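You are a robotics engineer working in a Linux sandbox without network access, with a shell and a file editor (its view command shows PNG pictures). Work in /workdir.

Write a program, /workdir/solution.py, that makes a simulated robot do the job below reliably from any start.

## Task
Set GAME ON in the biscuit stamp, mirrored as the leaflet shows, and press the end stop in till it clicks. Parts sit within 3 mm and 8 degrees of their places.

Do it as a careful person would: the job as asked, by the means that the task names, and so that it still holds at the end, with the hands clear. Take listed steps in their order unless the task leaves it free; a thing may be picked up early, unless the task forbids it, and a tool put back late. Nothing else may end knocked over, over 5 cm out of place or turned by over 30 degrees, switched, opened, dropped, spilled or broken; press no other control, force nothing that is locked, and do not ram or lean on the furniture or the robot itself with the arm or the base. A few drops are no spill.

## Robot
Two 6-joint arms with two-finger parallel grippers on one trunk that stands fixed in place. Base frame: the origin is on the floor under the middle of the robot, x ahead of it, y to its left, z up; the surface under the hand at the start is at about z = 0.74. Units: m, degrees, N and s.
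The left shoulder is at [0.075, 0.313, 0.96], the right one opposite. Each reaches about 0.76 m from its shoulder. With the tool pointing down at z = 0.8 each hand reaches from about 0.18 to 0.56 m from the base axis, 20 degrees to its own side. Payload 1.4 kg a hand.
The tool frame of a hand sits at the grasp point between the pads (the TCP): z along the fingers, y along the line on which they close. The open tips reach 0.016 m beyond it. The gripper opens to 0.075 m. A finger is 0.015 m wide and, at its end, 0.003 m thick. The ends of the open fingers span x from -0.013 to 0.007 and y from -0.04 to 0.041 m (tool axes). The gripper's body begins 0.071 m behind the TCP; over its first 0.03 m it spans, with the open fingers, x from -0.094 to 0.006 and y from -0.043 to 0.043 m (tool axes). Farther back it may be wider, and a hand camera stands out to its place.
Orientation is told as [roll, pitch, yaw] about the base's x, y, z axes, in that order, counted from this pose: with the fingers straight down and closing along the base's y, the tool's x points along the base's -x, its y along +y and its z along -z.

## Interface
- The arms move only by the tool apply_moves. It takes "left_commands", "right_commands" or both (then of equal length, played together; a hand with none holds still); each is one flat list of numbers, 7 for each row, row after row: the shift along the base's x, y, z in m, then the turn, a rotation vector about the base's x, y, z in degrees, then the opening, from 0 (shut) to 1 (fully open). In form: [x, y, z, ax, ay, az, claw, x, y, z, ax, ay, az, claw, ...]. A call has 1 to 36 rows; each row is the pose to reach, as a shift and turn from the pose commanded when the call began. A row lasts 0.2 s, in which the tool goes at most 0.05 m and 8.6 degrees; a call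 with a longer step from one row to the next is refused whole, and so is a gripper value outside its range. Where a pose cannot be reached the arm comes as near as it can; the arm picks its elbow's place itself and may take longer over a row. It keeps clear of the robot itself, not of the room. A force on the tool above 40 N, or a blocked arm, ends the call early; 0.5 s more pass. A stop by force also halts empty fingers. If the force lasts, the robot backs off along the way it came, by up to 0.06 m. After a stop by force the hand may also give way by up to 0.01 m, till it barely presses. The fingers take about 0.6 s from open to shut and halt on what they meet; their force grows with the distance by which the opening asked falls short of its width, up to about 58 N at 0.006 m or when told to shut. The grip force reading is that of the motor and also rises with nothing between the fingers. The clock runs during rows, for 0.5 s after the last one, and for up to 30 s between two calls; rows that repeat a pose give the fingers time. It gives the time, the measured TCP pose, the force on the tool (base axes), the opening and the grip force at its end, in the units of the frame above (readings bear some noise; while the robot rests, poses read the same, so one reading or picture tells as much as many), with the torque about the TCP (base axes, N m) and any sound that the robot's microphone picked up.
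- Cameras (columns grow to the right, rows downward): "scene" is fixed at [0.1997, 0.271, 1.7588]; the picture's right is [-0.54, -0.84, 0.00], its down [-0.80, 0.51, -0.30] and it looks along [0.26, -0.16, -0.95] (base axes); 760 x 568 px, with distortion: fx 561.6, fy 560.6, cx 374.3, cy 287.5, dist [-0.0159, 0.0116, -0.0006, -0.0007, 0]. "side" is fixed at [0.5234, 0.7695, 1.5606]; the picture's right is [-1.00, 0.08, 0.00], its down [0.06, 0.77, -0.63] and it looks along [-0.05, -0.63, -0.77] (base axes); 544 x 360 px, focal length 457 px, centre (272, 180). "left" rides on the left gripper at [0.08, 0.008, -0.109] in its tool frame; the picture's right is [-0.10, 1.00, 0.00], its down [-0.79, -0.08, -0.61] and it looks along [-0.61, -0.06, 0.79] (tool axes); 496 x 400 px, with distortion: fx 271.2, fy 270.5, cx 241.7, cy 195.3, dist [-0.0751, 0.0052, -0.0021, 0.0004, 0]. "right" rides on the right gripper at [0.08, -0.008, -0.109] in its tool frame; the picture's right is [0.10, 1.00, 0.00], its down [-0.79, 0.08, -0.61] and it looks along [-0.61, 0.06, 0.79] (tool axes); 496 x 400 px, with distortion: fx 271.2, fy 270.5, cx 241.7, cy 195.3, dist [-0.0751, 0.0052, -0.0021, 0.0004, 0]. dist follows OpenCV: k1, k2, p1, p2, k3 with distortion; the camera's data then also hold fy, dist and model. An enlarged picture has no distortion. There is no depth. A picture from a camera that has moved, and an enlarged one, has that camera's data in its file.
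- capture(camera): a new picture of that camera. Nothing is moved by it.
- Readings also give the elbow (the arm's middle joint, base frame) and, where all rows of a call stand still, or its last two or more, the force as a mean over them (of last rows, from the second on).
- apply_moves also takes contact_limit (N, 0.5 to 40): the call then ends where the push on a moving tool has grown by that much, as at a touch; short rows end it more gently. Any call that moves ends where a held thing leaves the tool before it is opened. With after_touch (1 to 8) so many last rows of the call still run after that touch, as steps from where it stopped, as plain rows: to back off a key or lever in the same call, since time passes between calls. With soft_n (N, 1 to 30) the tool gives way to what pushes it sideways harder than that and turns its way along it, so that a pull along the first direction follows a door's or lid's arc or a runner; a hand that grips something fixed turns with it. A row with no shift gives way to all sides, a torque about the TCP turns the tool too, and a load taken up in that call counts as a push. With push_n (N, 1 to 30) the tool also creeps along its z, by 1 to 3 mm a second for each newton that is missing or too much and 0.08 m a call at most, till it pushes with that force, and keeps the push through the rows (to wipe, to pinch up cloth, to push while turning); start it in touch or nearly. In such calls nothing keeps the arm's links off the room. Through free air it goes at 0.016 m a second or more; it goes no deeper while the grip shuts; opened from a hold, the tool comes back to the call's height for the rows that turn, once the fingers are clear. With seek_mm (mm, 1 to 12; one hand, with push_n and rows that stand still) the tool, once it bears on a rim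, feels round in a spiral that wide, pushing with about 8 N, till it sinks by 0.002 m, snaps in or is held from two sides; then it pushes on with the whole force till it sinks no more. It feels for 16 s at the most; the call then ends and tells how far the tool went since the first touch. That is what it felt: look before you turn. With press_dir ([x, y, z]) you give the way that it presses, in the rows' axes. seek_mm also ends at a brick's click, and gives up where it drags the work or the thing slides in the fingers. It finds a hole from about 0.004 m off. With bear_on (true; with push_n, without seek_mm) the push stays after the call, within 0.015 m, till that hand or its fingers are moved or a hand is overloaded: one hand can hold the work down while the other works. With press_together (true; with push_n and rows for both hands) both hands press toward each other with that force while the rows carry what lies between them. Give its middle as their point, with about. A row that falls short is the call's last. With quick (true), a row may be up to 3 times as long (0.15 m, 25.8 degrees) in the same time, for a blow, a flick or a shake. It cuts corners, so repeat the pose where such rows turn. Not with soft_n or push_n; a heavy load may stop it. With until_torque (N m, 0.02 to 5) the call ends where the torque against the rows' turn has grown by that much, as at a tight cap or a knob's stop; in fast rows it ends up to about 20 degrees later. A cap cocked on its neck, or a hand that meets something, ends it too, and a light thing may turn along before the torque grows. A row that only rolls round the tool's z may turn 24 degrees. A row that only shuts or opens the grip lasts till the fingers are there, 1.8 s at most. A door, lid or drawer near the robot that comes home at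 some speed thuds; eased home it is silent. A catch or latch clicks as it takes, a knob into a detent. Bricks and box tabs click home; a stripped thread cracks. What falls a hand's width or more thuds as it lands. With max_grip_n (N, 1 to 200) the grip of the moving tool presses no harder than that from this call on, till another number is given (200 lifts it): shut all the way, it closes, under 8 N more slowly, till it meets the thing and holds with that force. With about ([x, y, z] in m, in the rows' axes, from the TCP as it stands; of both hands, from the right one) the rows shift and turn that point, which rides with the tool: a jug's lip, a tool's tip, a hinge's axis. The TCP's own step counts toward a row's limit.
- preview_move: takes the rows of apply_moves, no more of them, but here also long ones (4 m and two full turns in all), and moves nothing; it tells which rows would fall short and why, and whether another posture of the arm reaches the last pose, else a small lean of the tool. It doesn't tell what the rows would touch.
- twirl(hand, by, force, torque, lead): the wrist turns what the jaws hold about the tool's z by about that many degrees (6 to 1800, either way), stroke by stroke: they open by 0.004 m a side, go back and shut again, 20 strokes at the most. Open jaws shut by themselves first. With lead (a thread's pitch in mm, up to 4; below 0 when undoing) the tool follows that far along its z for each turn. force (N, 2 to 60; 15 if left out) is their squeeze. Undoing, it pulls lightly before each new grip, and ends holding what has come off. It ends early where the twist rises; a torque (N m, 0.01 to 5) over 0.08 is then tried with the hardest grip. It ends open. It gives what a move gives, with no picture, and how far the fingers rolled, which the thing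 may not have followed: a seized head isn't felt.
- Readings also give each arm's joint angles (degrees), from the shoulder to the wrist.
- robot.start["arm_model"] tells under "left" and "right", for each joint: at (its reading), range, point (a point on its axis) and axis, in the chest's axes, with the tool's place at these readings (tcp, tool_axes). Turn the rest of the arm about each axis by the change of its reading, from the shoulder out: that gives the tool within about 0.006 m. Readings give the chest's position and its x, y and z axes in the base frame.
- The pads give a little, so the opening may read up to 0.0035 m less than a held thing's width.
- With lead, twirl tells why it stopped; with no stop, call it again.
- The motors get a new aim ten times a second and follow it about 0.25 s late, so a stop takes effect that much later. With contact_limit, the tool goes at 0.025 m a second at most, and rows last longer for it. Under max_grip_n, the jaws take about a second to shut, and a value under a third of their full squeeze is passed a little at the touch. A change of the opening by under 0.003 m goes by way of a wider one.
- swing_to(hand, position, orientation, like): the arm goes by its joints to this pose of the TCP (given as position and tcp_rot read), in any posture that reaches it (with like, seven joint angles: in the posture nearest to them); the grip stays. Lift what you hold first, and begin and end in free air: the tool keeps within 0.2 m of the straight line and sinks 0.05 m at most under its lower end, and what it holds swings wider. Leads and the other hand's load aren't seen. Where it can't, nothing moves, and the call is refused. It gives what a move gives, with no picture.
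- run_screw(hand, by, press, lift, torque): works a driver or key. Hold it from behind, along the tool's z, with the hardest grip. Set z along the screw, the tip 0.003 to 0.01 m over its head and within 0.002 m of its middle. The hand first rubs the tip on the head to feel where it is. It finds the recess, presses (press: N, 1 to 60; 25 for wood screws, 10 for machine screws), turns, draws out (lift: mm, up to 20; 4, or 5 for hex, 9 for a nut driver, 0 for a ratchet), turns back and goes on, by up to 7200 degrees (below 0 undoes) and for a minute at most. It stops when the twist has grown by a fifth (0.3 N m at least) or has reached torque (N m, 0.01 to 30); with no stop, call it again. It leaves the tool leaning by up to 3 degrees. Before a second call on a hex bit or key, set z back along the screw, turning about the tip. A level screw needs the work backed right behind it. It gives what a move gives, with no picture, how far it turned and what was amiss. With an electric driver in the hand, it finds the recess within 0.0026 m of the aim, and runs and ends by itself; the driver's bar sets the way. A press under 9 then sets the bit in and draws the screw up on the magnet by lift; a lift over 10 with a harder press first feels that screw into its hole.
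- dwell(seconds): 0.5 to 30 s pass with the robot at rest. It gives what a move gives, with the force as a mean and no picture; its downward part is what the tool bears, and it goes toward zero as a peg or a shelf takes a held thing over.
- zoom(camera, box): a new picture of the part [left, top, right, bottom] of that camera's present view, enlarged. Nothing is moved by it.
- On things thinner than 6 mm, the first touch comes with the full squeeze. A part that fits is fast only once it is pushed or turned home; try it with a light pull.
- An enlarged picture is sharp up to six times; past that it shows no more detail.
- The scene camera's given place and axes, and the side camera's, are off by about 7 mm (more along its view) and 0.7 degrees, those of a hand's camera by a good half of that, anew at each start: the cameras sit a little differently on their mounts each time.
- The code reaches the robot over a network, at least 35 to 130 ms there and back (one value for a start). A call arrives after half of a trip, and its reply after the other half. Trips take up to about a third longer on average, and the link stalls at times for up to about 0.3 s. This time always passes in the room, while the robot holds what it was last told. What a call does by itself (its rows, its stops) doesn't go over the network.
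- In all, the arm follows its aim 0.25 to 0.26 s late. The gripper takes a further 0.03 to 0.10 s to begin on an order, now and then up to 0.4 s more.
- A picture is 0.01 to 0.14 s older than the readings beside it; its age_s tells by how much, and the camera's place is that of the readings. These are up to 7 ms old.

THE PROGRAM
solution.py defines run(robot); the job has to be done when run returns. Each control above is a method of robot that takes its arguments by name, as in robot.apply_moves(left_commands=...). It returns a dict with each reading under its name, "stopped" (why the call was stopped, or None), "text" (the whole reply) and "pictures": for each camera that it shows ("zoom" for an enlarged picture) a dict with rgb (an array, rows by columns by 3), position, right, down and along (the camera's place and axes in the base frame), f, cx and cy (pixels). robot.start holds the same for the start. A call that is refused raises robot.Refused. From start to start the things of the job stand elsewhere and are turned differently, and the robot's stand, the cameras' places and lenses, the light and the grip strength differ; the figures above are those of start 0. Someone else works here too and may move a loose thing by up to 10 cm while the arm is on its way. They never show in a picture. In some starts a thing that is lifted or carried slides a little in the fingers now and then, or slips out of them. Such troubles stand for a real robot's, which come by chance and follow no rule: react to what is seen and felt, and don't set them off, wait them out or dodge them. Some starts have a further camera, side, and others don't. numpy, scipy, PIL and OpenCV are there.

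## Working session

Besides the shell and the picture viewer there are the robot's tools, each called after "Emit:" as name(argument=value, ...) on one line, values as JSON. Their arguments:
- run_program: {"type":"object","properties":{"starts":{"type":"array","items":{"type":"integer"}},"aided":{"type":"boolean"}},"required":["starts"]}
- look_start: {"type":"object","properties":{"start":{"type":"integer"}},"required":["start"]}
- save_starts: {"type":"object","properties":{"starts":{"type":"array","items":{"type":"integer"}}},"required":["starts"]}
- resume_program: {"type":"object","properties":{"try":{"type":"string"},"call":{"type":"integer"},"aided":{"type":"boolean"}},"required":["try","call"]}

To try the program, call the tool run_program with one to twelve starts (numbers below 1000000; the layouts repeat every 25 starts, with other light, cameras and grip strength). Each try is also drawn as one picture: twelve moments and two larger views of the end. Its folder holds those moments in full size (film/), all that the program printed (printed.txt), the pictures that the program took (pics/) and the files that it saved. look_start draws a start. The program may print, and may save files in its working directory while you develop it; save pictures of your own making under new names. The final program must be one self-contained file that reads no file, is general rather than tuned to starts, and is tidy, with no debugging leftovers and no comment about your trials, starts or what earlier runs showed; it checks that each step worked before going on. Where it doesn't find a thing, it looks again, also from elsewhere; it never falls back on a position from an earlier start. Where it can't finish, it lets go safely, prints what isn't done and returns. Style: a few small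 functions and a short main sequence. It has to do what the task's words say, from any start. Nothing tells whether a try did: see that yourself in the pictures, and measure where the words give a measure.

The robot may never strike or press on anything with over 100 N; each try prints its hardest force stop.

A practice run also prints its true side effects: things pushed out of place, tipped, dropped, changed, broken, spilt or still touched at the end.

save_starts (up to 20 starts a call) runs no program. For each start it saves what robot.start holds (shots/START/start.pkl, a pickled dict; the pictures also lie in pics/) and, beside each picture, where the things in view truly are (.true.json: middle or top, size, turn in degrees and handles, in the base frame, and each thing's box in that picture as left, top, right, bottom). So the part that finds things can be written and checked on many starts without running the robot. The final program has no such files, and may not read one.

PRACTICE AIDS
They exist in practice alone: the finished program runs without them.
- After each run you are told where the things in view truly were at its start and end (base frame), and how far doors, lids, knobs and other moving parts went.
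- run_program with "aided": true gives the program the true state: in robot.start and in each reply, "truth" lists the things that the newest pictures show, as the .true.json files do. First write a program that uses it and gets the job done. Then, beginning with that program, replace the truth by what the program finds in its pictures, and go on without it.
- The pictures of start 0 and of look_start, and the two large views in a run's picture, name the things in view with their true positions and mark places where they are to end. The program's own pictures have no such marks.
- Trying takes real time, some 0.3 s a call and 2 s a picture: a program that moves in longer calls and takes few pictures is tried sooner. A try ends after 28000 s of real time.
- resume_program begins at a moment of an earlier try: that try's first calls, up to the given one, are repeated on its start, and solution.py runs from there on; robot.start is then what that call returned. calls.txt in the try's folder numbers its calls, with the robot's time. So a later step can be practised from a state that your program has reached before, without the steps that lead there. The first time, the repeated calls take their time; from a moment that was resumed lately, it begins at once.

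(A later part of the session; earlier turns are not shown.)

Emit:
run_program(starts=[37,38,39,40,41,42,43,44,45,46,47,48])

```text
start 37: the program ran to its end; ended at 1040 s after 548 calls; force stops 0; side effects: none; picture: runs/025_start37/film.png
truly, at the start (base frame, m): biscuit stamp middle [0.345, 0.009, 0.756], turned -77.0 degrees; purple letter tile middle [0.602, 0.074, 0.75], turned -17.0 degrees; blue letter tile middle [0.454, -0.044, 0.75], turned 82.0 degrees; blank tile middle [0.523, 0.123, 0.749], turned -147.0 degrees; green letter tile middle [0.493, -0.155, 0.754], turned 164.0 degrees; pink letter tile middle [0.509, 0.023, 0.75], turned -126.0 degrees; orange letter tile middle [0.556, -0.053, 0.75], turned -93.0 degrees; red letter tile middle [0.48, 0.076, 0.75], turned -70.0 degrees; end stop middle [0.738, -0.218, 0.749], turned -88.0 degrees; brown letter tile middle [0.474, -0.27, 0.754], turned -94.0 degrees; cream tile tray middle [0.507, -0.217, 0.745], turned -86.0 degrees; teal letter tile middle [0.511, 0.286, 0.754], turned -89.0 degrees; grey tile tray middle [0.511, 0.286, 0.745], turned -89.0 degrees; folded blue t-shirt middle [0.492, 0.771, 0.771], turned -89.0 degrees
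truly, at the end (base frame, m): biscuit stamp middle [0.345, 0.009, 0.756], turned -77.0 degrees; purple letter tile middle [0.328, 0.08, 0.768], turned -77.0 degrees; blue letter tile middle [0.332, 0.061, 0.768], turned 103.0 degrees; blank tile middle [0.337, 0.041, 0.767], turned 103.0 degrees; green letter tile middle [0.342, 0.022, 0.768], turned -77.0 degrees; pink letter tile middle [0.347, 0.003, 0.768], turned -77.0 degrees; orange letter tile middle [0.351, -0.017, 0.768], turned -78.0 degrees; red letter tile middle [0.356, -0.037, 0.768], turned -78.0 degrees; end stop middle [0.361, -0.06, 0.767], turned -76.0 degrees; brown letter tile middle [0.474, -0.27, 0.754], turned -94.0 degrees; teal letter tile middle [0.511, 0.286, 0.754], turned -89.0 degrees; grey tile tray middle [0.511, 0.286, 0.745], turned -89.0 degrees; cream tile tray middle [0.507, -0.217, 0.745], turned -86.0 degrees
N: something may have been moved
GAME ON is set and the end stop has clicked in.

start 38: the program ran to its end; ended at 1203 s after 602 calls; force stops 0; side effects: none; picture: runs/025_start38/film.png
truly, at the start (base frame, m): biscuit stamp middle [0.4, -0.066, 0.756], turned 12.0 degrees; purple letter tile middle [0.558, -0.406, 0.75], turned 23.0 degrees; blue letter tile middle [0.353, 0.119, 0.75], turned -70.0 degrees; blank tile middle [0.547, -0.057, 0.749], turned -123.0 degrees; green letter tile middle [0.462, -0.391, 0.75], turned 84.0 degrees; pink letter tile middle [0.518, 0.035, 0.75], turned 127.0 degrees; orange letter tile middle [0.564, -0.308, 0.754], turned 21.0 degrees; red letter tile middle [0.308, 0.235, 0.75], turned 115.0 degrees; end stop middle [0.569, -0.124, 0.749], turned -160.0 degrees; brown letter tile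 middle [0.468, -0.311, 0.754], turned -99.0 degrees; cream tile tray middle [0.505, -0.262, 0.745], turned -91.0 degrees; teal letter tile middle [0.53, 0.192, 0.754], turned -90.0 degrees; grey tile tray middle [0.53, 0.192, 0.745], turned -90.0 degrees
truly, at the end (base frame, m): biscuit stamp middle [0.4, -0.066, 0.756], turned 12.0 degrees; purple letter tile middle [0.328, -0.08, 0.768], turned 12.0 degrees; blue letter tile middle [0.347, -0.076, 0.768], turned -168.0 degrees; blank tile middle [0.367, -0.073, 0.767], turned -168.0 degrees; green letter tile middle [0.386, -0.068, 0.768], turned 12.0 degrees; pink letter tile middle [0.406, -0.065, 0.768], turned 12.0 degrees; orange letter tile middle [0.426, -0.061, 0.768], turned 12.0 degrees; red letter tile middle [0.445, -0.057, 0.768], turned 12.0 degrees; end stop middle [0.469, -0.052, 0.767], turned -168.0 degrees; brown letter tile middle [0.468, -0.311, 0.754], turned -99.0 degrees; cream tile tray middle [0.505, -0.262, 0.745], turned -91.0 degrees; teal letter tile middle [0.53, 0.192, 0.754], turned -90.0 degrees; grey tile tray middle [0.53, 0.192, 0.745], turned -90.0 degrees
GAME ON is set and the end stop has clicked in.

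start 39: the program ran to its end; ended at 1249 s after 597 calls; force stops 0; side effects: none; picture: runs/025_start39/film.png
truly, at the start (base frame, m): biscuit stamp middle [0.418, -0.112, 0.756], turned 165.0 degrees; purple letter tile middle [0.607, -0.259, 0.75], turned 84.0 degrees; blue letter tile middle [0.438, 0.19, 0.754], turned 18.0 degrees; blank tile middle [0.334, -0.016, 0.749], turned -126.0 degrees; green letter tile middle [0.586, -0.159, 0.75], turned 37.0 degrees; pink letter tile middle [0.602, 0.04, 0.75], turned -131.0 degrees; orange letter tile middle [0.483, -0.455, 0.75], turned -48.0 degrees; red letter tile middle [0.427, -0.005, 0.75], turned -83.0 degrees; end stop middle [0.581, -0.023, 0.749], turned -139.0 degrees; brown letter tile middle [0.469, -0.37, 0.754], turned -98.0 degrees; cream tile tray middle [0.505, -0.32, 0.745], turned -90.0 degrees; teal letter tile middle [0.505, 0.15, 0.754], turned -90.0 degrees; grey tile tray middle [0.505, 0.15, 0.745], turned -90.0 degrees
truly, at the end (base frame, m): biscuit stamp middle [0.418, -0.109, 0.756], turned 163.0 degrees; purple letter tile middle [0.488, -0.13, 0.768], turned 163.0 degrees; blue letter tile middle [0.469, -0.125, 0.768], turned -17.0 degrees; blank tile middle [0.45, -0.119, 0.767], turned 163.0 degrees; green letter tile middle [0.431, -0.113, 0.768], turned 163.0 degrees; pink letter tile middle [0.411, -0.108, 0.768], turned 163.0 degrees; orange letter tile middle [0.392, -0.102, 0.768], turned 163.0 degrees; red letter tile middle [0.373, -0.095, 0.768], turned 163.0 degrees; end stop middle [0.35, -0.089, 0.767], turned 164.0 degrees; brown letter tile middle [0.468, -0.37, 0.754], turned -98.0 degrees; cream tile tray middle [0.504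, -0.32, 0.745], turned -90.0 degrees; teal letter tile middle [0.504, 0.15, 0.754], turned -90.0 degrees; grey tile tray middle [0.504, 0.15, 0.745], turned -90.0 degrees
GAME ON is set and the end stop has clicked in.

start 40: the program ran to its end; ended at 1378 s after 723 calls; force stops 0; side effects: none; picture: runs/025_start40/film.png
truly, at the start (base frame, m): biscuit stamp middle [0.418, 0.286, 0.756], turned 95.0 degrees; purple letter tile middle [0.66, -0.292, 0.75], turned -6.0 degrees; blue letter tile middle [0.417, -0.037, 0.75], turned 92.0 degrees; blank tile middle [0.402, 0.075, 0.749], turned -156.0 degrees; green letter tile middle [0.687, -0.19, 0.75], turned -48.0 degrees; pink letter tile middle [0.508, 0.305, 0.754], turned -161.0 degrees; orange letter tile middle [0.531, -0.174, 0.754], turned 89.0 degrees; red letter tile middle [0.594, 0.072, 0.75], turned -143.0 degrees; end stop middle [0.596, -0.307, 0.749], turned -112.0 degrees; brown letter tile middle [0.519, -0.22, 0.754], turned -98.0 degrees; cream tile tray middle [0.555, -0.17, 0.745], turned -90.0 degrees; teal letter tile middle [0.565, 0.319, 0.754], turned -92.0 degrees; grey tile tray middle [0.565, 0.319, 0.745], turned -92.0 degrees
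truly, at the end (base frame, m): biscuit stamp middle [0.42, 0.283, 0.756], turned 94.0 degrees; purple letter tile middle [0.425, 0.21, 0.768], turned -86.0 degrees; blue letter tile middle [0.424, 0.23, 0.768], turned -86.0 degrees; blank tile middle [0.422, 0.249, 0.767], turned -86.0 degrees; green letter tile middle [0.421, 0.269, 0.768], turned 94.0 degrees; pink letter tile middle [0.42, 0.289, 0.768], turned 94.0 degrees; orange letter tile middle [0.418, 0.309, 0.768], turned 94.0 degrees; red letter tile middle [0.417, 0.331, 0.768], turned 94.0 degrees; end stop middle [0.415, 0.354, 0.767], turned 94.0 degrees; brown letter tile middle [0.519, -0.22, 0.754], turned -98.0 degrees; teal letter tile middle [0.565, 0.319, 0.754], turned -92.0 degrees; grey tile tray middle [0.565, 0.319, 0.745], turned -92.0 degrees; cream tile tray middle [0.555, -0.17, 0.745], turned -90.0 degrees
stop: it did not go into the bay
GAME ON is set and the end stop has clicked in.

start 41: the program ran to its end; ended at 1349 s after 655 calls; force stops 0; side effects: none; picture: runs/025_start41/film.png
truly, at the start (base frame, m): biscuit stamp middle [0.486, -0.035, 0.756], turned -91.0 degrees; purple letter tile middle [0.615, -0.352, 0.75], turned -155.0 degrees; blue letter tile middle [0.586, 0.022, 0.75], turned 147.0 degrees; blank tile middle [0.577, 0.338, 0.749], turned 112.0 degrees; green letter tile middle [0.501, -0.26, 0.754], turned -29.0 degrees; pink letter tile middle [0.547, 0.259, 0.754], turned 36.0 degrees; orange letter tile middle [0.408, 0.003, 0.75], turned -116.0 degrees; red letter tile middle [0.405, 0.186, 0.75], turned -180.0 degrees; end stop middle [0.359, -0.118, 0.749], turned -101.0 degrees; brown letter tile middle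 [0.469, -0.32, 0.754], turned -98.0 degrees; cream tile tray middle [0.505, -0.27, 0.745], turned -90.0 degrees; teal letter tile middle [0.505, 0.2, 0.754], turned -90.0 degrees; grey tile tray middle [0.505, 0.2, 0.745], turned -90.0 degrees; folded blue t-shirt middle [0.492, 0.721, 0.771], turned -89.0 degrees; folded navy t-shirt middle [0.495, 0.725, 0.75], turned -91.0 degrees
truly, at the end (base frame, m): biscuit stamp middle [0.485, -0.035, 0.756], turned -92.0 degrees; purple letter tile middle [0.487, 0.039, 0.768], turned -92.0 degrees; blue letter tile middle [0.486, 0.019, 0.768], turned 88.0 degrees; blank tile middle [0.485, -0.001, 0.767], turned 88.0 degrees; green letter tile middle [0.484, -0.021, 0.768], turned -92.0 degrees; pink letter tile middle [0.484, -0.041, 0.768], turned -92.0 degrees; orange letter tile middle [0.484, -0.061, 0.768], turned -92.0 degrees; red letter tile middle [0.483, -0.081, 0.768], turned -92.0 degrees; end stop middle [0.482, -0.105, 0.767], turned -91.0 degrees; brown letter tile middle [0.469, -0.32, 0.754], turned -98.0 degrees; cream tile tray middle [0.505, -0.27, 0.745], turned -90.0 degrees; teal letter tile middle [0.503, 0.2, 0.754], turned -90.0 degrees; grey tile tray middle [0.502, 0.2, 0.745], turned -90.0 degrees
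N: something may have been moved
N: a pose is out of reach
N: a pose is out of reach
N: something may have been moved
GAME ON is set and the end stop has clicked in.

start 42: the program ran to its end; ended at 1300 s after 654 calls; force stops 0; side effects: none; picture: runs/025_start42/film.png
truly, at the start (base frame, m): biscuit stamp middle [0.464, -0.065, 0.756], turned -12.0 degrees; purple letter tile middle [0.487, 0.052, 0.75], turned -110.0 degrees; blue letter tile middle [0.451, 0.388, 0.75], turned 43.0 degrees; blank tile middle [0.422, 0.055, 0.749], turned 138.0 degrees; green letter tile middle [0.461, -0.197, 0.754], turned 63.0 degrees; pink letter tile middle [0.597, 0.093, 0.75], turned 91.0 degrees; orange letter tile middle [0.566, -0.195, 0.754], turned -114.0 degrees; red letter tile middle [0.578, 0.024, 0.75], turned -174.0 degrees; end stop middle [0.376, -0.2, 0.749], turned -122.0 degrees; brown letter tile middle [0.469, -0.27, 0.754], turned -98.0 degrees; cream tile tray middle [0.505, -0.22, 0.745], turned -90.0 degrees; teal letter tile middle [0.493, 0.254, 0.754], turned -86.0 degrees; grey tile tray middle [0.493, 0.254, 0.745], turned -86.0 degrees; folded blue t-shirt middle [0.492, 0.771, 0.771], turned -89.0 degrees
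truly, at the end (base frame, m): biscuit stamp middle [0.464, -0.065, 0.756], turned -12.0 degrees; purple letter tile middle [0.392, -0.05, 0.768], turned 168.0 degrees; blue letter tile middle [0.412, -0.054, 0.768], turned -12.0 degrees; blank tile middle [0.431, -0.058, 0.767], turned 168.0 degrees; green letter tile middle [0.451, -0.062, 0.768], turned -12.0 degrees; pink letter tile middle [0.471, -0.066, 0.768], turned -12.0 degrees; orange letter tile middle [0.49, -0.07, 0.768], turned -12.0 degrees; red letter tile middle [0.51, -0.075, 0.768], turned -12.0 degrees; end stop middle [0.533, -0.08, 0.767], turned 167.0 degrees; brown letter tile middle [0.469, -0.27, 0.754], turned -98.0 degrees; teal letter tile middle [0.493, 0.254, 0.754], turned -86.0 degrees; grey tile tray middle [0.493, 0.254, 0.745], turned -86.0 degrees; cream tile tray middle [0.505, -0.22, 0.745], turned -90.0 degrees
GAME ON is set and the end stop has clicked in.

start 43: the program ran to its end; ended at 1142 s after 588 calls; force stops 0; side effects: none; picture: runs/025_start43/film.png
truly, at the start (base frame, m): biscuit stamp middle [0.49, -0.085, 0.756], turned -90.0 degrees; purple letter tile middle [0.58, -0.094, 0.75], turned 140.0 degrees; blue letter tile middle [0.425, -0.171, 0.75], turned 63.0 degrees; blank tile middle [0.391, -0.055, 0.749], turned -98.0 degrees; green letter tile middle [0.36, -0.187, 0.75], turned -9.0 degrees; pink letter tile middle [0.421, -0.006, 0.75], turned -52.0 degrees; orange letter tile middle [0.391, -0.3, 0.75], turned 138.0 degrees; red letter tile middle [0.618, 0.191, 0.75], turned -41.0 degrees; end stop middle [0.52, -0.453, 0.749], turned 15.0 degrees; brown letter tile middle [0.469, -0.37, 0.754], turned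 -98.0 degrees; teal letter tile middle [0.51, 0.152, 0.754], turned -88.0 degrees; grey tile tray middle [0.509, 0.152, 0.745], turned -88.0 degrees; cream tile tray middle [0.505, -0.32, 0.745], turned -90.0 degrees; folded blue t-shirt middle [0.492, 0.671, 0.771], turned -89.0 degrees; folded navy t-shirt middle [0.495, 0.675, 0.75], turned -91.0 degrees
truly, at the end (base frame, m): biscuit stamp middle [0.49, -0.085, 0.756], turned -90.0 degrees; purple letter tile middle [0.49, -0.011, 0.768], turned 90.0 degrees; blue letter tile middle [0.49, -0.031, 0.768], turned 90.0 degrees; blank tile middle [0.49, -0.051, 0.767], turned -90.0 degrees; green letter tile middle [0.49, -0.071, 0.768], turned -90.0 degrees; pink letter tile middle [0.49, -0.091, 0.768], turned -90.0 degrees; orange letter tile middle [0.49, -0.111, 0.768], turned -90.0 degrees; red letter tile middle [0.49, -0.131, 0.768], turned -90.0 degrees; end stop middle [0.49, -0.155, 0.767], turned 89.0 degrees; brown letter tile middle [0.469, -0.37, 0.754], turned -98.0 degrees; cream tile tray middle [0.505, -0.32, 0.745], turned -90.0 degrees; teal letter tile middle [0.51, 0.152, 0.754], turned -88.0 degrees; grey tile tray middle [0.509, 0.152, 0.745], turned -88.0 degrees
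A: it is not where it was seen
G: something may have been moved
GAME ON is set and the end stop has clicked in.

start 44: the program ran to its end; ended at 1147 s after 590 calls; force stops 0; side effects: none; picture: runs/025_start44/film.png
truly, at the start (base frame, m): biscuit stamp middle [0.481, 0.128, 0.756], turned -101.0 degrees; purple letter tile middle [0.357, -0.032, 0.75], turned 28.0 degrees; blue letter tile middle [0.367, 0.105, 0.75], turned -169.0 degrees; blank tile middle [0.594, 0.188, 0.749], turned -92.0 degrees; green letter tile middle [0.515, -0.102, 0.754], turned 24.0 degrees; pink letter tile middle [0.319, 0.396, 0.75], turned -74.0 degrees; orange letter tile middle [0.595, 0.13, 0.75], turned 86.0 degrees; red letter tile middle [0.558, 0.284, 0.754], turned 90.0 degrees; end stop middle [0.399, 0.033, 0.749], turned 112.0 degrees; brown letter tile middle [0.469, -0.17, 0.754], turned -98.0 degrees; cream tile tray middle [0.505, -0.12, 0.745], turned -90.0 degrees; teal letter tile middle [0.517, 0.359, 0.754], turned -97.0 degrees; grey tile tray middle [0.517, 0.359, 0.745], turned -97.0 degrees
truly, at the end (base frame, m): biscuit stamp middle [0.479, 0.129, 0.756], turned -102.0 degrees; purple letter tile middle [0.494, 0.201, 0.768], turned -102.0 degrees; blue letter tile middle [0.489, 0.181, 0.768], turned 78.0 degrees; blank tile middle [0.486, 0.162, 0.767], turned -102.0 degrees; green letter tile middle [0.482, 0.142, 0.768], turned -102.0 degrees; pink letter tile middle [0.477, 0.123, 0.768], turned -102.0 degrees; orange letter tile middle [0.473, 0.103, 0.768], turned -102.0 degrees; red letter tile middle [0.469, 0.083, 0.768], turned -102.0 degrees; end stop middle [0.464, 0.059, 0.767], turned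 78.0 degrees; brown letter tile middle [0.469, -0.17, 0.754], turned -98.0 degrees; teal letter tile middle [0.517, 0.359, 0.754], turned -97.0 degrees; grey tile tray middle [0.517, 0.359, 0.745], turned -97.0 degrees; cream tile tray middle [0.505, -0.12, 0.745], turned -90.0 degrees
GAME ON is set and the end stop has clicked in.

start 45: the program ran to its end; ended at 1287 s after 644 calls; force stops 0; side effects: none; picture: runs/025_start45/film.png
truly, at the start (base frame, m): biscuit stamp middle [0.48, -0.054, 0.756], turned -6.0 degrees; purple letter tile middle [0.621, -0.296, 0.75], turned -21.0 degrees; blue letter tile middle [0.456, 0.084, 0.75], turned -142.0 degrees; blank tile middle [0.619, 0.263, 0.749], turned -50.0 degrees; green letter tile middle [0.402, -0.124, 0.75], turned 172.0 degrees; pink letter tile middle [0.338, 0.154, 0.75], turned 62.0 degrees; orange letter tile middle [0.448, 0.014, 0.75], turned 93.0 degrees; red letter tile middle [0.513, 0.031, 0.75], turned 41.0 degrees; end stop middle [0.552, 0.104, 0.749], turned -42.0 degrees; brown letter tile middle [0.469, -0.27, 0.754], turned -98.0 degrees; cream tile tray middle [0.505, -0.22, 0.745], turned -90.0 degrees; teal letter tile middle [0.505, 0.25, 0.754], turned -90.0 degrees; grey tile tray middle [0.505, 0.25, 0.745], turned -90.0 degrees
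truly, at the end (base frame, m): biscuit stamp middle [0.48, -0.054, 0.756], turned -6.0 degrees; purple letter tile middle [0.407, -0.046, 0.768], turned -6.0 degrees; blue letter tile middle [0.427, -0.048, 0.768], turned 174.0 degrees; blank tile middle [0.447, -0.05, 0.767], turned 174.0 degrees; green letter tile middle [0.467, -0.052, 0.768], turned -6.0 degrees; pink letter tile middle [0.487, -0.055, 0.768], turned -6.0 degrees; orange letter tile middle [0.506, -0.057, 0.768], turned -5.0 degrees; red letter tile middle [0.526, -0.058, 0.768], turned -5.0 degrees; end stop middle [0.55, -0.062, 0.767], turned 174.0 degrees; brown letter tile middle [0.469, -0.27, 0.754], turned -98.0 degrees; teal letter tile middle [0.505, 0.25, 0.754], turned -90.0 degrees; grey tile tray middle [0.505, 0.25, 0.745], turned -90.0 degrees; cream tile tray middle [0.504, -0.22, 0.745], turned -90.0 degrees
GAME ON is set and the end stop has clicked in.

start 46: the program ran to its end; ended at 1536 s after 867 calls; force stops 0; side effects: none; picture: runs/025_start46/film.png
truly, at the start (base frame, m): biscuit stamp middle [0.501, -0.026, 0.756], turned -89.0 degrees; purple letter tile middle [0.425, -0.098, 0.75], turned -132.0 degrees; blue letter tile middle [0.362, -0.063, 0.75], turned 93.0 degrees; blank tile middle [0.541, 0.337, 0.749], turned 180.0 degrees; green letter tile middle [0.602, 0.01, 0.75], turned -174.0 degrees; pink letter tile middle [0.302, 0.328, 0.75], turned 154.0 degrees; orange letter tile middle [0.487, -0.253, 0.754], turned 20.0 degrees; red letter tile middle [0.414, -0.02, 0.75], turned 116.0 degrees; end stop middle [0.359, -0.282, 0.749], turned -148.0 degrees; brown letter tile middle [0.469, -0.32, 0.754], turned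 -98.0 degrees; cream tile tray middle [0.505, -0.27, 0.745], turned -90.0 degrees; teal letter tile middle [0.505, 0.2, 0.754], turned -90.0 degrees; grey tile tray middle [0.505, 0.2, 0.745], turned -90.0 degrees; folded blue t-shirt middle [0.492, 0.721, 0.771], turned -89.0 degrees; folded navy t-shirt middle [0.495, 0.725, 0.75], turned -91.0 degrees
truly, at the end (base frame, m): biscuit stamp middle [0.502, -0.027, 0.756], turned -89.0 degrees; purple letter tile middle [0.5, 0.047, 0.768], turned -89.0 degrees; blue letter tile middle [0.501, 0.027, 0.768], turned 91.0 degrees; blank tile middle [0.501, 0.007, 0.767], turned -89.0 degrees; green letter tile middle [0.501, -0.013, 0.768], turned -89.0 degrees; pink letter tile middle [0.502, -0.033, 0.768], turned -89.0 degrees; orange letter tile middle [0.503, -0.053, 0.768], turned -89.0 degrees; red letter tile middle [0.503, -0.074, 0.768], turned -89.0 degrees; end stop middle [0.504, -0.097, 0.767], turned -89.0 degrees; brown letter tile middle [0.469, -0.32, 0.754], turned -98.0 degrees; cream tile tray middle [0.505, -0.27, 0.745], turned -90.0 degrees; teal letter tile middle [0.505, 0.2, 0.754], turned -90.0 degrees; grey tile tray middle [0.505, 0.2, 0.745], turned -90.0 degrees
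N: it is not where it was seen
E: the stamp is not where it was seen
stop: it did not go into the bay
stop: it did not go into the bay
stop: it has moved in the fingers
GAME ON is set and the end stop has clicked in.

start 47: the program ran to its end; ended at 1097 s after 579 calls; force stops 0; side effects: none; picture: runs/025_start47/film.png
truly, at the start (base frame, m): biscuit stamp middle [0.431, -0.01, 0.756], turned 9.0 degrees; purple letter tile middle [0.445, 0.091, 0.75], turned 36.0 degrees; blue letter tile middle [0.459, 0.166, 0.75], turned -59.0 degrees; blank tile middle [0.625, 0.131, 0.749], turned 76.0 degrees; green letter tile middle [0.502, 0.11, 0.75], turned -99.0 degrees; pink letter tile middle [0.576, 0.181, 0.75], turned -95.0 degrees; orange letter tile middle [0.623, 0.07, 0.75], turned 100.0 degrees; red letter tile middle [0.562, 0.067, 0.75], turned 6.0 degrees; end stop middle [0.595, -0.201, 0.753], turned 115.0 degrees; brown letter tile middle [0.519, -0.22, 0.754], turned -98.0 degrees; cream tile tray middle [0.555, -0.17, 0.745], turned -90.0 degrees; teal letter tile middle [0.569, 0.312, 0.754], turned -91.0 degrees; grey tile tray middle [0.569, 0.312, 0.745], turned -91.0 degrees
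truly, at the end (base frame, m): biscuit stamp middle [0.434, -0.013, 0.756], turned 7.0 degrees; purple letter tile middle [0.361, -0.023, 0.768], turned 7.0 degrees; blue letter tile middle [0.38, -0.02, 0.768], turned 7.0 degrees; blank tile middle [0.4, -0.017, 0.767], turned 7.0 degrees; green letter tile middle [0.42, -0.015, 0.768], turned 7.0 degrees; pink letter tile middle [0.44, -0.012, 0.768], turned 7.0 degrees; orange letter tile middle [0.46, -0.01, 0.768], turned 7.0 degrees; red letter tile middle [0.48, -0.008, 0.768], turned 7.0 degrees; end stop middle [0.504, -0.005, 0.767], turned -173.0 degrees; brown letter tile middle [0.519, -0.22, 0.754], turned -98.0 degrees; teal letter tile middle [0.569, 0.312, 0.754], turned -91.0 degrees; grey tile tray middle [0.569, 0.312, 0.745], turned -91.0 degrees; cream tile tray middle [0.555, -0.17, 0.745], turned -90.0 degrees
stop: it is not where it was seen
GAME ON is set and the end stop has clicked in.

start 48: the program ran to its end; ended at 1115 s after 613 calls; force stops 0; side effects: none; picture: runs/025_start48/film.png
truly, at the start (base frame, m): biscuit stamp middle [0.412, 0.106, 0.756], turned 0.0 degrees; purple letter tile middle [0.551, 0.114, 0.75], turned 100.0 degrees; blue letter tile middle [0.554, 0.193, 0.75], turned -65.0 degrees; blank tile middle [0.501, 0.485, 0.749], turned -130.0 degrees; green letter tile middle [0.388, 0.025, 0.75], turned 67.0 degrees; pink letter tile middle [0.67, 0.439, 0.75], turned 1.0 degrees; orange letter tile middle [0.448, -0.059, 0.754], turned -32.0 degrees; red letter tile middle [0.444, 0.188, 0.75], turned 15.0 degrees; end stop middle [0.452, -0.234, 0.749], turned -22.0 degrees; brown letter tile middle [0.466, -0.171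, 0.754], turned -102.0 degrees; teal letter tile middle [0.487, 0.346, 0.754], turned -91.0 degrees; cream tile tray middle [0.506, -0.124, 0.745], turned -94.0 degrees; grey tile tray middle [0.487, 0.346, 0.745], turned -91.0 degrees; stamp leaflet middle [0.738, 0.095, 0.873], turned -82.0 degrees
truly, at the end (base frame, m): biscuit stamp middle [0.41, 0.105, 0.756], turned 1.0 degrees; purple letter tile middle [0.336, 0.104, 0.768], turned 1.0 degrees; blue letter tile middle [0.356, 0.104, 0.768], turned 1.0 degrees; blank tile middle [0.376, 0.104, 0.767], turned -179.0 degrees; green letter tile middle [0.396, 0.105, 0.768], turned 1.0 degrees; pink letter tile middle [0.416, 0.105, 0.768], turned 1.0 degrees; orange letter tile middle [0.436, 0.106, 0.768], turned 1.0 degrees; red letter tile middle [0.456, 0.106, 0.768], turned 1.0 degrees; end stop middle [0.48, 0.107, 0.767], turned -179.0 degrees; teal letter tile middle [0.487, 0.346, 0.754], turned -91.0 degrees; grey tile tray middle [0.487, 0.346, 0.745], turned -91.0 degrees; brown letter tile middle [0.466, -0.171, 0.754], turned -102.0 degrees; cream tile tray middle [0.506, -0.124, 0.745], turned -94.0 degrees
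E: it is not where it was seen
GAME ON is set and the end stop has clicked in.
```

```bash
cd /workdir && ls runs/025_start46 && ls runs/025_start46/film | head -20 && cat runs/025_start46/printed.txt | head; cat tools.py | head -80
```

```text
calls.txt
film
film.png
log.pkl
pics
printed.txt
solution.py
00_0s.png
01_85s.png
02_180s.png
03_349s.png
04_498s.png
05_644s.png
06_772s.png
07_975s.png
08_1130s.png
09_1321s.png
10_1437s.png
11_1536s.png
N: it is not where it was seen
E: the stamp is not where it was seen
stop: it did not go into the bay
stop: it did not go into the bay
stop: it has moved in the fingers
GAME ON is set and the end stop has clicked in.
import cv2, numpy as np, pickle
def br(im): return np.clip(im.astype(float)*(235/np.percentile(im,99.7)),0,255).astype(np.uint8)
def sheet(ims,name,cols=4,w=440,rgb=True):
    h=int(w*0.8); out=[]
    for im in ims:
        s=min(w/im.shape[1],h/im.shape[0]); r=cv2.resize(im,None,fx=s,fy=s,interpolation=cv2.INTER_AREA if s<1 else cv2.INTER_CUBIC)
        c=np.zeros((h,w,3),np.uint8); c[:r.shape[0],:r.shape[1]]=r[:h,:w]; out.append(c[...,::-1] if rgb else c)
    while len(out)%cols: out.append(out[0]*0)
    cv2.imwrite('/workdir/pics/'+name,np.vstack([np.hstack(out[i:i+cols]) for i in range(0,len(out),cols)]))
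def lib(*names):
    g={}
    exec(compile(''.join(open(f'/workdir/src/{n}.py').read() for n in names),'lib','exec'),g)
    return g
NAMES={'purple letter tile':'N','blue letter tile':'O','blank tile':'blank','green letter tile':'E','pink letter tile':'M','orange letter tile':'A','red letter tile':'G','end stop':'stop','biscuit stamp':'stamp'}
def overlay(g,view,items,crop=True,k=3):
    im=cv2.resize(br(view.rgb),None,fx=k,fy=k,interpolation=cv2.INTER_CUBIC); allp=[]
    for parts,T,others in items:
        P,ac,inner,_=g['visible_edges'](view,parts,T,others)
        if not len(P): continue
        uv=(view.project(g['apply'](T,P))+.5)*k-.5; allp.append(uv)
        for (u,v),i in zip(uv,inner): cv2.circle(im,(int(round(u)),int(round(v))),2,(255,0,0) if i else (0,255,255),-1)
    if crop and allp:
        a=np.vstack(allp); lo=np.maximum(a.min(0)-40,0).astype(int); hi=(a.max(0)+40).astype(int); im=im[lo[1]:hi[1],lo[0]:hi[0]]
    return im
np.set_printoptions(precision=2,suppress=True,linewidth=220)
import json,glob,os
def picture(run,n,cam=None):
    f=sorted(glob.glob(f'/workdir/runs/{run}/pics/{n:03d}_{cam or "*"}.png'))[0]
    p=json.load(open(f[:-4]+'.json')); p['rgb']=cv2.imread(f)[...,::-1].copy(); return p
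def log(run): return pickle.load(open(glob.glob(f'/workdir/runs/{run}')[0]+'/log.pkl','rb'))
def full():
    g=lib('arm','vis','see','plan','job'); g['note']=lambda *a:None; return g
_logs={}
def picture(run,n,cam=None):
    d=glob.glob(f'/workdir/runs/{run}')[0]
    if n==0: f=f'{d}/pics/000_{cam}.png'
    else:
        if d not in _logs: _logs[d]=[e[1] for e in log(run) if e[0] in('zoom','capture')]
        fs=sorted((x for x in glob.glob(d+'/pics/*.png') if '/000_' not in x),key=lambda x:int(os.path.basename(x).split('_')[0]))
        f=fs[_logs[d].index(n)]
    p=json.load(open(f[:-4]+'.json')); p['rgb']=cv2.imread(f)[...,::-1].copy(); return p
def sub(f,a,b):
    f='/workdir/src/'+f+'.py'; s=open(f).read(); assert s.count(a)==1,(f,a,s.count(a)); open(f,'w').write(s.replace(a,b))
class Fake:
    def __init__(s,run):
        s.run=run; s.L=log(run); s.start=dict(s.L[0][3]); s.start['pictures']={c:picture(run,0,c) for c in s.start['pictures']}
    def zoom(s,**k): return {'pictures':{'zoom':picture(s.run,s.n)}}
    def capture(s,camera): return {'pictures':{camera:picture(s.run,s.n)}}
class Replay:
    """job state of a logged run: at(n) gives (arm, view) for picture call n"""
    def __init__(s,g,run):
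        s.g=g; s.r=Fake(run); s.job=g['Job'](s.r); n=0
        for e in s.r.L:
            if e[0]=='zoom': n=e[1]
            if e[0]=='note' and e[1][0]=='calibrate' and e[1][2]>0.52:
                arm=s.sync(n); s.job.eyes[arm].calibrate()
    def sync(s,n):
        last=[e for e in s.r.L if e[0] in('apply_moves','swing_to','dwell') and e[1]<n][-1]
        for a in s.job.arms: a.read(last[3])
        s.r.n=n; cam=[e for e in s.r.L if e[0] in('zoom','capture') and e[1]==n][0][2]['camera']
        return {a.hand:a for a in s.job.arms}.get(cam)
    def at(s,n):
        arm=s.sync(n); return arm,s.job.eyes[arm].zoom(np.eye(3))
    def notes(s,n=None,kind=None):
        k=0;out=[]
        for e in s.r.L:
            if e[0]!='note': k=e[1]
            elif (n is None or k==n) and (kind is None or e[1][0]==kind): out.append((k,*e[1]))
        return out
def metpic(g,view,parts,T,others,k=4,crop=None):
    P,ac,inner,paint=g['visible_edges'](view,parts,T,others); MM=0.001
    scale=view.f/np.median(g['apply'](g['inv'](view.T)@T,P)[:,2])*MM; b=view.project(g['apply'](T,P))
    off,clear=g['edge_offsets'](view,b,ac,inner,paint,max(3,int(round(0.6*scale)))); met=(np.abs(off)<3*max(.4,.12*scale))&(clear>.2)
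    im=cv2.resize(br(view.rgb),None,fx=k,fy=k,interpolation=cv2.INTER_CUBIC); uv=(b+.5)*k-.5
    for (u,v),m,c in zip(uv,met,clear): cv2.circle(im,(int(round(u)),int(round(v))),2,(0,200,0) if m else (255,0,0) if c<=.2 else (0,0,255),-1)
    a=uv if crop is None else (view.project(g['apply'](T,crop))+.5)*k
    lo=np.maximum(a.min(0)-30,0).astype(int); hi=(a.max(0)+30).astype(int); return im[lo[1]:hi[1],lo[0]:hi[0]]
def truths(run,lo,hi,names):
    last=None
    for e in log(run):
```

View /workdir/runs/025_start46/film.png

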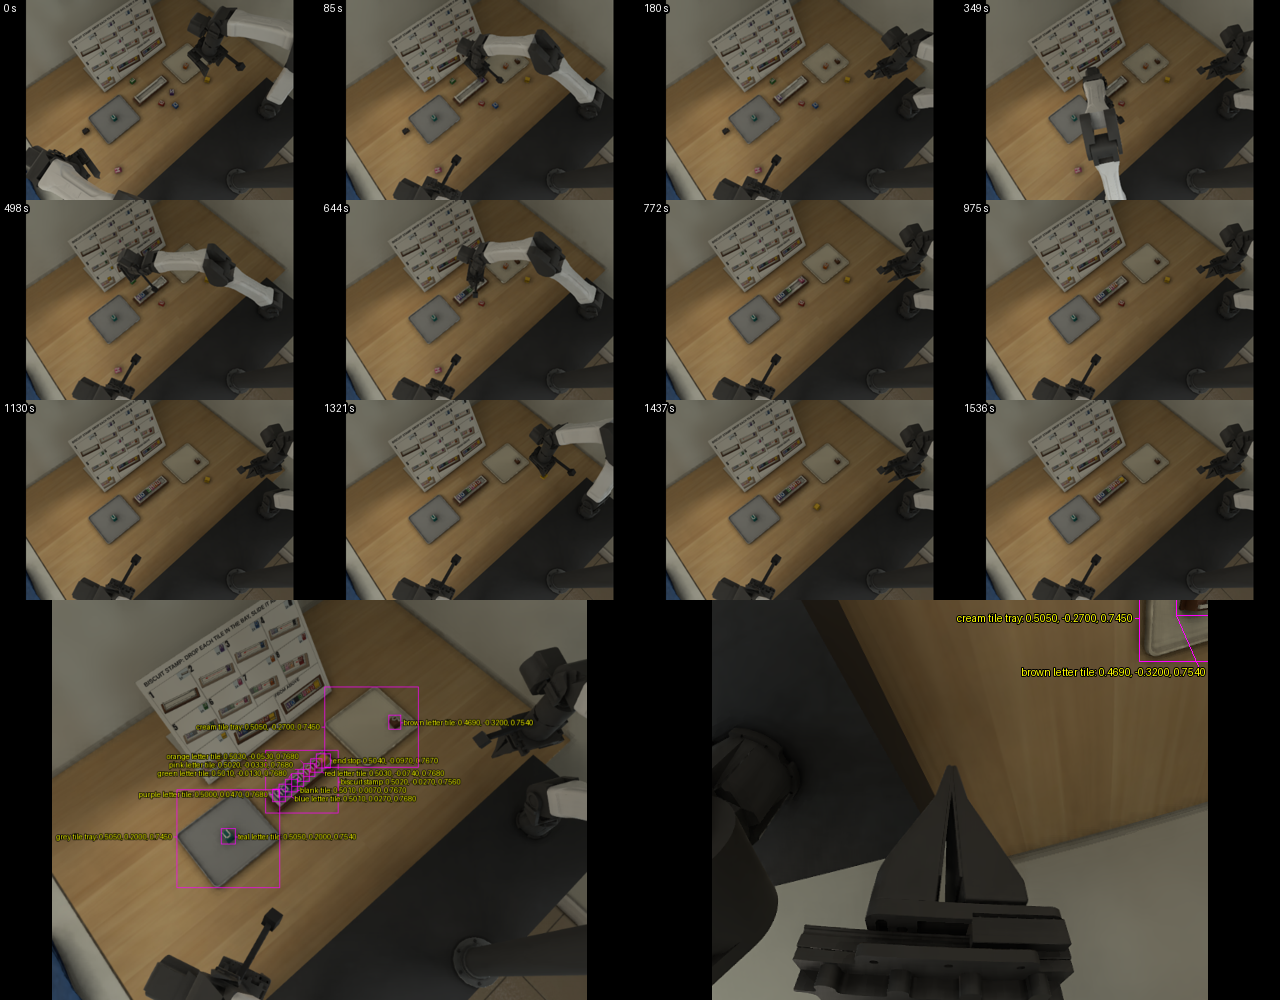

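```bash
cd /workdir && python3 lg.py 025_start46 plan SETBACK | cut -c1-200 | tail -22; echo; python3 lg.py 025_start40 plan SETBACK | cut -c1-200 | tail -6; echo; python3 lg.py 025_start41 survey plan see_tile SETBACK | cut -c1-200 | head -24
```

```text
21 plan N 0.57 right <0.0 0.7 27.6|180.0 10.0 90.0> 0.00 <499.4 -114.0 761.7|0.4 0.9 90.9> True
119 plan O 0.60 right <-2.1 0.0 27.4|180.0 15.0 180.0> 0.00 <499.2 -113.9 761.6|0.4 0.9 90.9> True
204 plan blank 2.85 left <-0.0 -1.7 28.1|180.0 -5.0 90.0> 0.00 <350.0 0.0 740.0|0.0 -0.0 120.0> False
228 plan blank 0.60 right <-1.6 0.0 28.0|180.0 15.0 180.0> 0.00 <499.2 -113.8 761.6|0.4 0.8 90.9> True
291 plan E 9.62 right <7.3 -0.0 27.9|180.0 40.0 -0.0> 0.00 <498.8 -113.8 761.5|-0.4 -0.8 -89.3> True
307 SETBACK E the stamp is not where it was seen
311 plan E 3.80 right <6.9 0.0 27.3|-179.9 40.3 0.0> 0.00 <350.0 0.0 740.0|0.0 -0.0 -120.0> False
322 plan E 0.60 right <1.4 -0.0 28.0|180.0 15.0 -0.0> 0.00 <498.8 -113.8 761.5|-0.4 -0.8 -89.3> True
384 plan M 2.62 left <-0.0 -1.2 26.7|180.0 -0.0 90.0> 0.00 <350.0 0.0 740.0|0.0 -0.0 140.0> False
403 plan M 0.61 right <1.7 -0.0 27.5|180.0 15.0 -0.0> 0.00 <498.8 -113.8 761.5|-0.4 -0.8 -89.3> True
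466 plan A 1.80 right <0.0 -0.8 26.5|180.0 10.0 -90.0> 0.00 <498.8 -113.8 761.6|-0.4 -0.9 -89.3> True
537 plan G 1.57 right <1.5 -0.0 26.9|180.0 10.0 -0.0> 0.00 <498.7 -113.7 761.6|-0.4 -0.9 -89.3> True
620 plan stop 0.66 right <-2.4 0.0 27.7|180.0 15.0 180.0> 0.00 <498.6 -113.8 761.6|0.4 0.9 90.7> True
695 SETBACK stop it did not go into the bay
699 plan stop 1.39 right <-3.7 -0.0 27.9|180.0 15.6 180.0> 0.00 <500.0 -113.5 761.6|0.4 0.9 91.0> True
762 SETBACK stop it did not go into the bay
766 plan stop 3.95 right <-3.7 -0.0 27.9|180.0 15.6 180.0> 0.00 <350.0 -80.0 740.0|0.0 -0.0 100.0> False
777 plan stop 1.87 right <2.9 0.0 27.0|180.0 -10.0 180.0> 0.00 <500.4 -114.2 761.5|-0.4 -0.8 -89.0> True
800 SETBACK stop it has moved in the fingers
805 plan stop 4.73 right <2.3 -0.3 27.0|180.0 -10.0 -179.9> 0.00 <350.0 -80.0 740.0|0.0 -0.0 100.0> False
816 plan stop 2.70 right <-0.7 0.0 28.3|180.0 15.0 180.0> 0.00 <500.5 -114.2 761.6|0.3 0.9 91.1> True
   860 r t=1523 rows=12 cmd=[-16.0 -3.9 -18.6] p=[500.8 -103.2 790.1] F=[-3.1 -0.2 5.6] gap=0.0  snap

509 plan G 0.08 left <-0.6 0.0 27.3|180.0 5.0 180.0> 0.00 <408.5 353.1 761.0|0.5 -0.4 95.0> True
577 plan stop 2.67 right <0.0 2.4 27.8|180.0 20.0 90.0> 0.00 <350.0 0.0 740.0|0.0 -0.0 60.0> False
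601 plan stop 0.08 left <-0.1 0.0 26.3|180.0 5.0 -0.0> 0.00 <409.0 352.4 761.1|-0.4 0.4 -85.1> True
676 SETBACK stop it did not go into the bay
680 plan stop 1.19 left <1.2 -0.1 25.3|179.9 5.2 -0.1> 0.00 <411.1 353.5 761.2|-0.3 0.6 -85.5> True
   715 l t=1364 rows=12 cmd=[-7.8 -3.1 -22.1] p=[413.8 353.0 790.5] F=[0.1 0.9 9.3] gap=0.0  snap

12 survey N <470.4 -55.6 740.0|-0.2 -0.2 -91.6> <598.2 -375.8 739.7|-0.0 0.6 24.3> [18]
12 plan N 2.12 right <-3.7 -0.0 27.8|180.0 25.0 180.0> 0.00 <468.5 -126.7 760.7|0.2 0.2 88.4> True
15 see_tile N 0.78 <618.8 -351.9 738.5|-1.1 0.1 23.7> <6.7 13.4 91.1|178.6 -24.7 -179.3> 0.71
15 SETBACK N something may have been moved
20 survey N <470.4 -55.6 740.0|-0.2 -0.1 -91.5> <598.2 -375.9 739.5|0.1 0.7 24.3> [18]
20 plan N 2.51 right <0.0 4.6 27.7|180.0 30.0 90.0> 0.00 <468.6 -126.7 760.6|0.2 0.1 88.5> True
20 SETBACK N a pose is out of reach
23 survey N <470.4 -55.6 740.0|-0.2 -0.1 -91.5> <598.3 -375.9 739.2|0.1 0.7 24.3> [17]
23 plan N 2.52 right <0.0 4.6 27.7|180.0 30.0 90.0> 0.00 <468.6 -126.7 760.6|0.2 0.1 88.5> True
23 SETBACK N a pose is out of reach
30 survey N <487.9 -41.0 740.0|-0.1 -0.5 -90.9> <619.6 -361.0 739.5|-0.0 -0.1 24.7> [18]
30 plan N 3.04 right <-3.3 0.0 26.6|180.0 30.0 180.0> 0.00 <486.8 -112.0 761.1|0.1 0.5 89.1> True
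33 see_tile N 0.77 <618.2 -350.5 738.9|-1.1 0.1 23.4> <33.1 10.3 76.6|178.5 -29.7 -178.8> 0.77
35 see_tile N 0.99 <617.6 -350.7 739.5|-1.5 -0.1 23.1> <22.6 1.9 46.6|179.4 -30.1 -179.7> 0.80
65 survey N <470.2 -55.6 740.0|-0.2 -0.1 -91.7> <468.2 -128.0 757.1|-0.2 -0.0 -89.5> [18]
67 SETBACK N something may have been moved
71 survey N <470.2 -55.6 740.0|-0.2 -0.1 -91.7> <468.3 -128.1 757.1|-0.2 -0.1 -89.4> [18]
105 survey N <470.2 -55.6 740.0|-0.2 -0.1 -91.7> <472.6 18.6 756.8|-0.3 -0.3 -91.8> [18]
108 survey O <470.2 -55.6 740.0|-0.2 -0.1 -91.7> <571.9 0.3 739.7|0.4 -0.0 146.9> [16]
108 plan O 3.65 left <3.4 -0.0 30.5|180.0 30.0 -0.0> 0.00 <330.0 20.0 740.0|0.0 -0.0 60.0> False
111 see_tile O 0.65 <589.8 13.9 741.3|0.2 1.0 146.0> <21.5 13.3 81.6|-179.6 29.0 1.3> 0.75
113 see_tile O 0.87 <590.7 17.9 741.8|0.1 1.4 146.1> <19.8 3.9 44.7|179.8 29.2 -0.1> 0.88
117 see_tile O 0.93 <590.9 18.5 742.1|-0.1 1.5 146.2> <19.9 0.1 40.5|179.9 29.2 -0.1> 0.89
138 survey O <470.2 -55.6 740.0|-0.2 -0.1 -91.7> <336.7 21.5 740.5|0.2 0.4 60.3> [17]
```

```bash
cd /workdir && python3 lg.py 025_start46 634 700 see_stamp see_held miss gap SETBACK off | cut -c1-170; echo; python3 lg.py 025_start46 700 803 miss SETBACK see_held | cut -c1-170
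```

```text
634 see_stamp 0.77 <496.1 -26.5 737.1|-1.9 -0.5 -88.8>
636 see_stamp 0.89 <498.9 -29.0 736.8|-1.9 -1.1 -89.3>
636 see_held stop 0.85 <3.9 0.0 27.8|180.0 -15.6 -180.0> [0.0 -0.0 -0.0 0.0 0.0 0.0]
636 miss [-3.8 -3.0 17.9 -0.1 0.5 0.6] 21.39
641 see_stamp 0.91 <499.4 -29.9 735.8|-1.8 -1.4 -89.3>
641 see_held stop 0.76 <3.9 0.0 27.8|180.0 -15.6 -180.0> [-0.0 -0.0 0.0 0.0 0.0 0.0]
641 miss [-2.4 -1.1 15.1 -0.2 1.3 0.2] 18.59
646 see_stamp 0.93 <499.5 -30.1 735.3|-1.8 -1.6 -89.2>
646 see_held stop 0.72 <3.9 0.0 27.8|180.0 -15.6 -180.0> [0.0 -0.0 0.0 0.0 0.0 0.0]
646 miss [-2.2 -0.4 15.1 -0.1 1.5 0.1] 18.59
651 see_stamp 0.94 <499.3 -30.1 735.3|-1.8 -1.6 -89.1>
651 see_held stop 0.78 <3.9 0.0 27.8|180.0 -15.6 -180.0> [0.0 0.0 0.0 0.0 0.0 0.0]
651 miss [-2.0 0.1 15.1 -0.0 1.6 0.0] 18.59
656 see_stamp 0.95 <499.5 -30.0 735.2|-1.8 -1.6 -89.0>
656 see_held stop 0.80 <3.9 0.0 27.8|180.0 -15.6 -180.0> [0.0 -0.0 -0.0 0.0 0.0 0.0]
656 miss [-1.9 0.6 15.0 0.1 1.7 0.3] 18.52
661 see_stamp 0.93 <499.4 -29.9 735.2|-1.9 -1.7 -89.1>
661 see_held stop 0.80 <3.9 0.0 27.8|180.0 -15.6 -180.0> [0.0 -0.0 -0.0 0.0 0.0 0.0]
661 miss [-1.8 1.0 15.0 0.2 1.7 0.2] 18.52
666 see_stamp 0.93 <499.5 -29.7 735.2|-1.8 -1.7 -89.1>
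666 see_held stop 0.83 <3.9 0.0 27.8|180.0 -15.6 -180.0> [0.0 -0.0 -0.0 0.0 0.0 0.0]
666 miss [-1.7 1.4 14.9 0.3 1.8 0.1] 18.44
671 see_stamp 0.94 <499.5 -29.8 735.2|-2.0 -1.7 -89.0>
671 see_held stop 0.83 <3.9 0.0 27.8|180.0 -15.6 -180.0> [-0.0 0.0 -0.0 0.0 0.0 0.0]
671 miss [-1.6 1.8 15.0 0.3 1.8 0.2] 18.50
676 see_stamp 0.93 <499.5 -29.6 735.2|-2.0 -1.6 -88.9>
676 see_held stop 0.81 <3.9 0.0 27.8|180.0 -15.6 -180.0> [0.0 -0.0 0.0 0.0 0.0 0.0]
676 miss [-1.5 2.1 14.9 0.4 1.8 0.1] 18.36
681 see_stamp 0.92 <499.3 -29.4 735.2|-2.0 -1.6 -88.9>
681 see_held stop 0.83 <3.9 0.0 27.8|180.0 -15.6 -180.0> [-0.0 0.0 -0.0 0.0 0.0 0.0]
681 miss [-1.5 2.3 14.8 0.4 1.9 -0.2] 18.35
686 see_stamp 0.93 <499.6 -29.6 735.0|-2.1 -1.7 -89.0>
686 see_held stop 0.85 <3.9 0.0 27.8|180.0 -15.6 -180.0> [0.0 -0.0 0.0 0.0 0.0 0.0]
686 miss [-1.6 2.5 14.8 0.4 1.8 -0.6] 18.32
691 see_stamp 0.93 <499.4 -29.5 735.1|-2.1 -1.6 -88.9>
691 see_held stop 0.83 <3.9 0.0 27.8|180.0 -15.6 -180.0> [-0.0 -0.0 0.0 0.0 0.0 0.0]
691 miss [-1.5 2.7 14.8 0.5 1.9 -0.9] 18.32
695 SETBACK stop it did not go into the bay
699 off stop [-133.6 -492.9 -759.5 1.0 0.4 89.0]

703 see_held stop 0.85 <3.9 0.0 27.8|180.0 -15.6 -180.0> [0.0 -0.0 0.0 0.0 0.0 0.0]
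703 miss [-2.6 -1.6 19.1 0.2 0.4 0.6] 22.61
708 see_held stop 0.76 <3.9 0.0 27.8|180.0 -15.6 -180.0> [-0.0 -0.0 -0.0 0.0 0.0 0.0]
708 miss [-3.5 3.0 18.0 0.7 1.1 -0.2] 21.52
713 see_held stop 0.69 <3.9 0.0 27.8|180.0 -15.6 -180.0> [-0.0 -0.0 0.0 0.0 0.0 0.0]
713 miss [-3.0 4.3 18.3 1.0 1.2 -0.0] 21.78
718 see_held stop 0.68 <3.9 0.0 27.8|180.0 -15.6 -180.0> [0.0 -0.0 -0.0 0.0 0.0 0.0]
718 miss [-2.6 4.1 18.3 1.1 1.3 -0.3] 21.83
723 see_held stop 0.73 <3.9 0.0 27.8|180.0 -15.6 -180.0> [0.0 0.0 0.0 0.0 0.0 0.0]
723 miss [-1.9 4.0 18.3 0.8 1.4 -0.6] 21.85
728 see_held stop 0.78 <3.9 0.0 27.8|180.0 -15.6 -180.0> [0.0 -0.0 0.0 0.0 0.0 0.0]
728 miss [-1.9 4.0 18.4 0.9 1.4 -0.5] 21.86
733 see_held stop 0.73 <3.9 0.0 27.8|180.0 -15.6 -180.0> [0.0 0.0 0.0 0.0 0.0 0.0]
733 miss [-1.9 4.0 18.4 0.9 1.5 -0.6] 21.87
738 see_held stop 0.80 <3.9 0.0 27.8|180.0 -15.6 -180.0> [0.0 0.0 -0.0 0.0 0.0 0.0]
738 miss [-2.1 3.7 18.2 0.7 1.5 -0.6] 21.75
743 see_held stop 0.74 <3.9 0.0 27.8|180.0 -15.6 -180.0> [-0.0 0.0 0.0 0.0 0.0 0.0]
743 miss [-1.9 3.6 18.3 0.8 1.5 -0.4] 21.76
748 see_held stop 0.73 <3.9 0.0 27.8|180.0 -15.6 -180.0> [-0.0 0.0 0.0 0.0 0.0 0.0]
748 miss [-1.9 3.6 18.2 0.7 1.5 -0.4] 21.75
753 see_held stop 0.71 <3.9 0.0 27.8|180.0 -15.6 -180.0> [0.0 0.0 0.0 0.0 0.0 0.0]
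753 miss [-3.7 2.2 17.9 0.1 1.8 -0.3] 21.37
758 see_held stop 0.76 <3.9 0.0 27.8|180.0 -15.6 -180.0> [0.0 -0.0 0.0 0.0 0.0 0.0]
758 miss [-3.7 2.2 17.8 -0.0 1.8 -0.3] 21.33
762 SETBACK stop it did not go into the bay
790 see_held stop 0.41 <-2.4 0.3 27.0|-180.0 10.0 -179.9> [-0.5 0.3 -0.0 -0.0 0.0 0.1]
795 see_held stop 0.44 <-2.4 0.3 27.0|-180.0 10.0 -179.9> [0.0 -0.0 -0.0 0.0 0.0 0.0]
795 miss [0.1 -0.8 19.7 0.1 -0.1 -0.2] 23.23
800 see_held stop 0.09 <-2.4 0.3 27.0|-180.0 10.0 -179.9> [-0.0 -0.0 0.0 0.0 0.0 0.0]
800 SETBACK stop it has moved in the fingers
```

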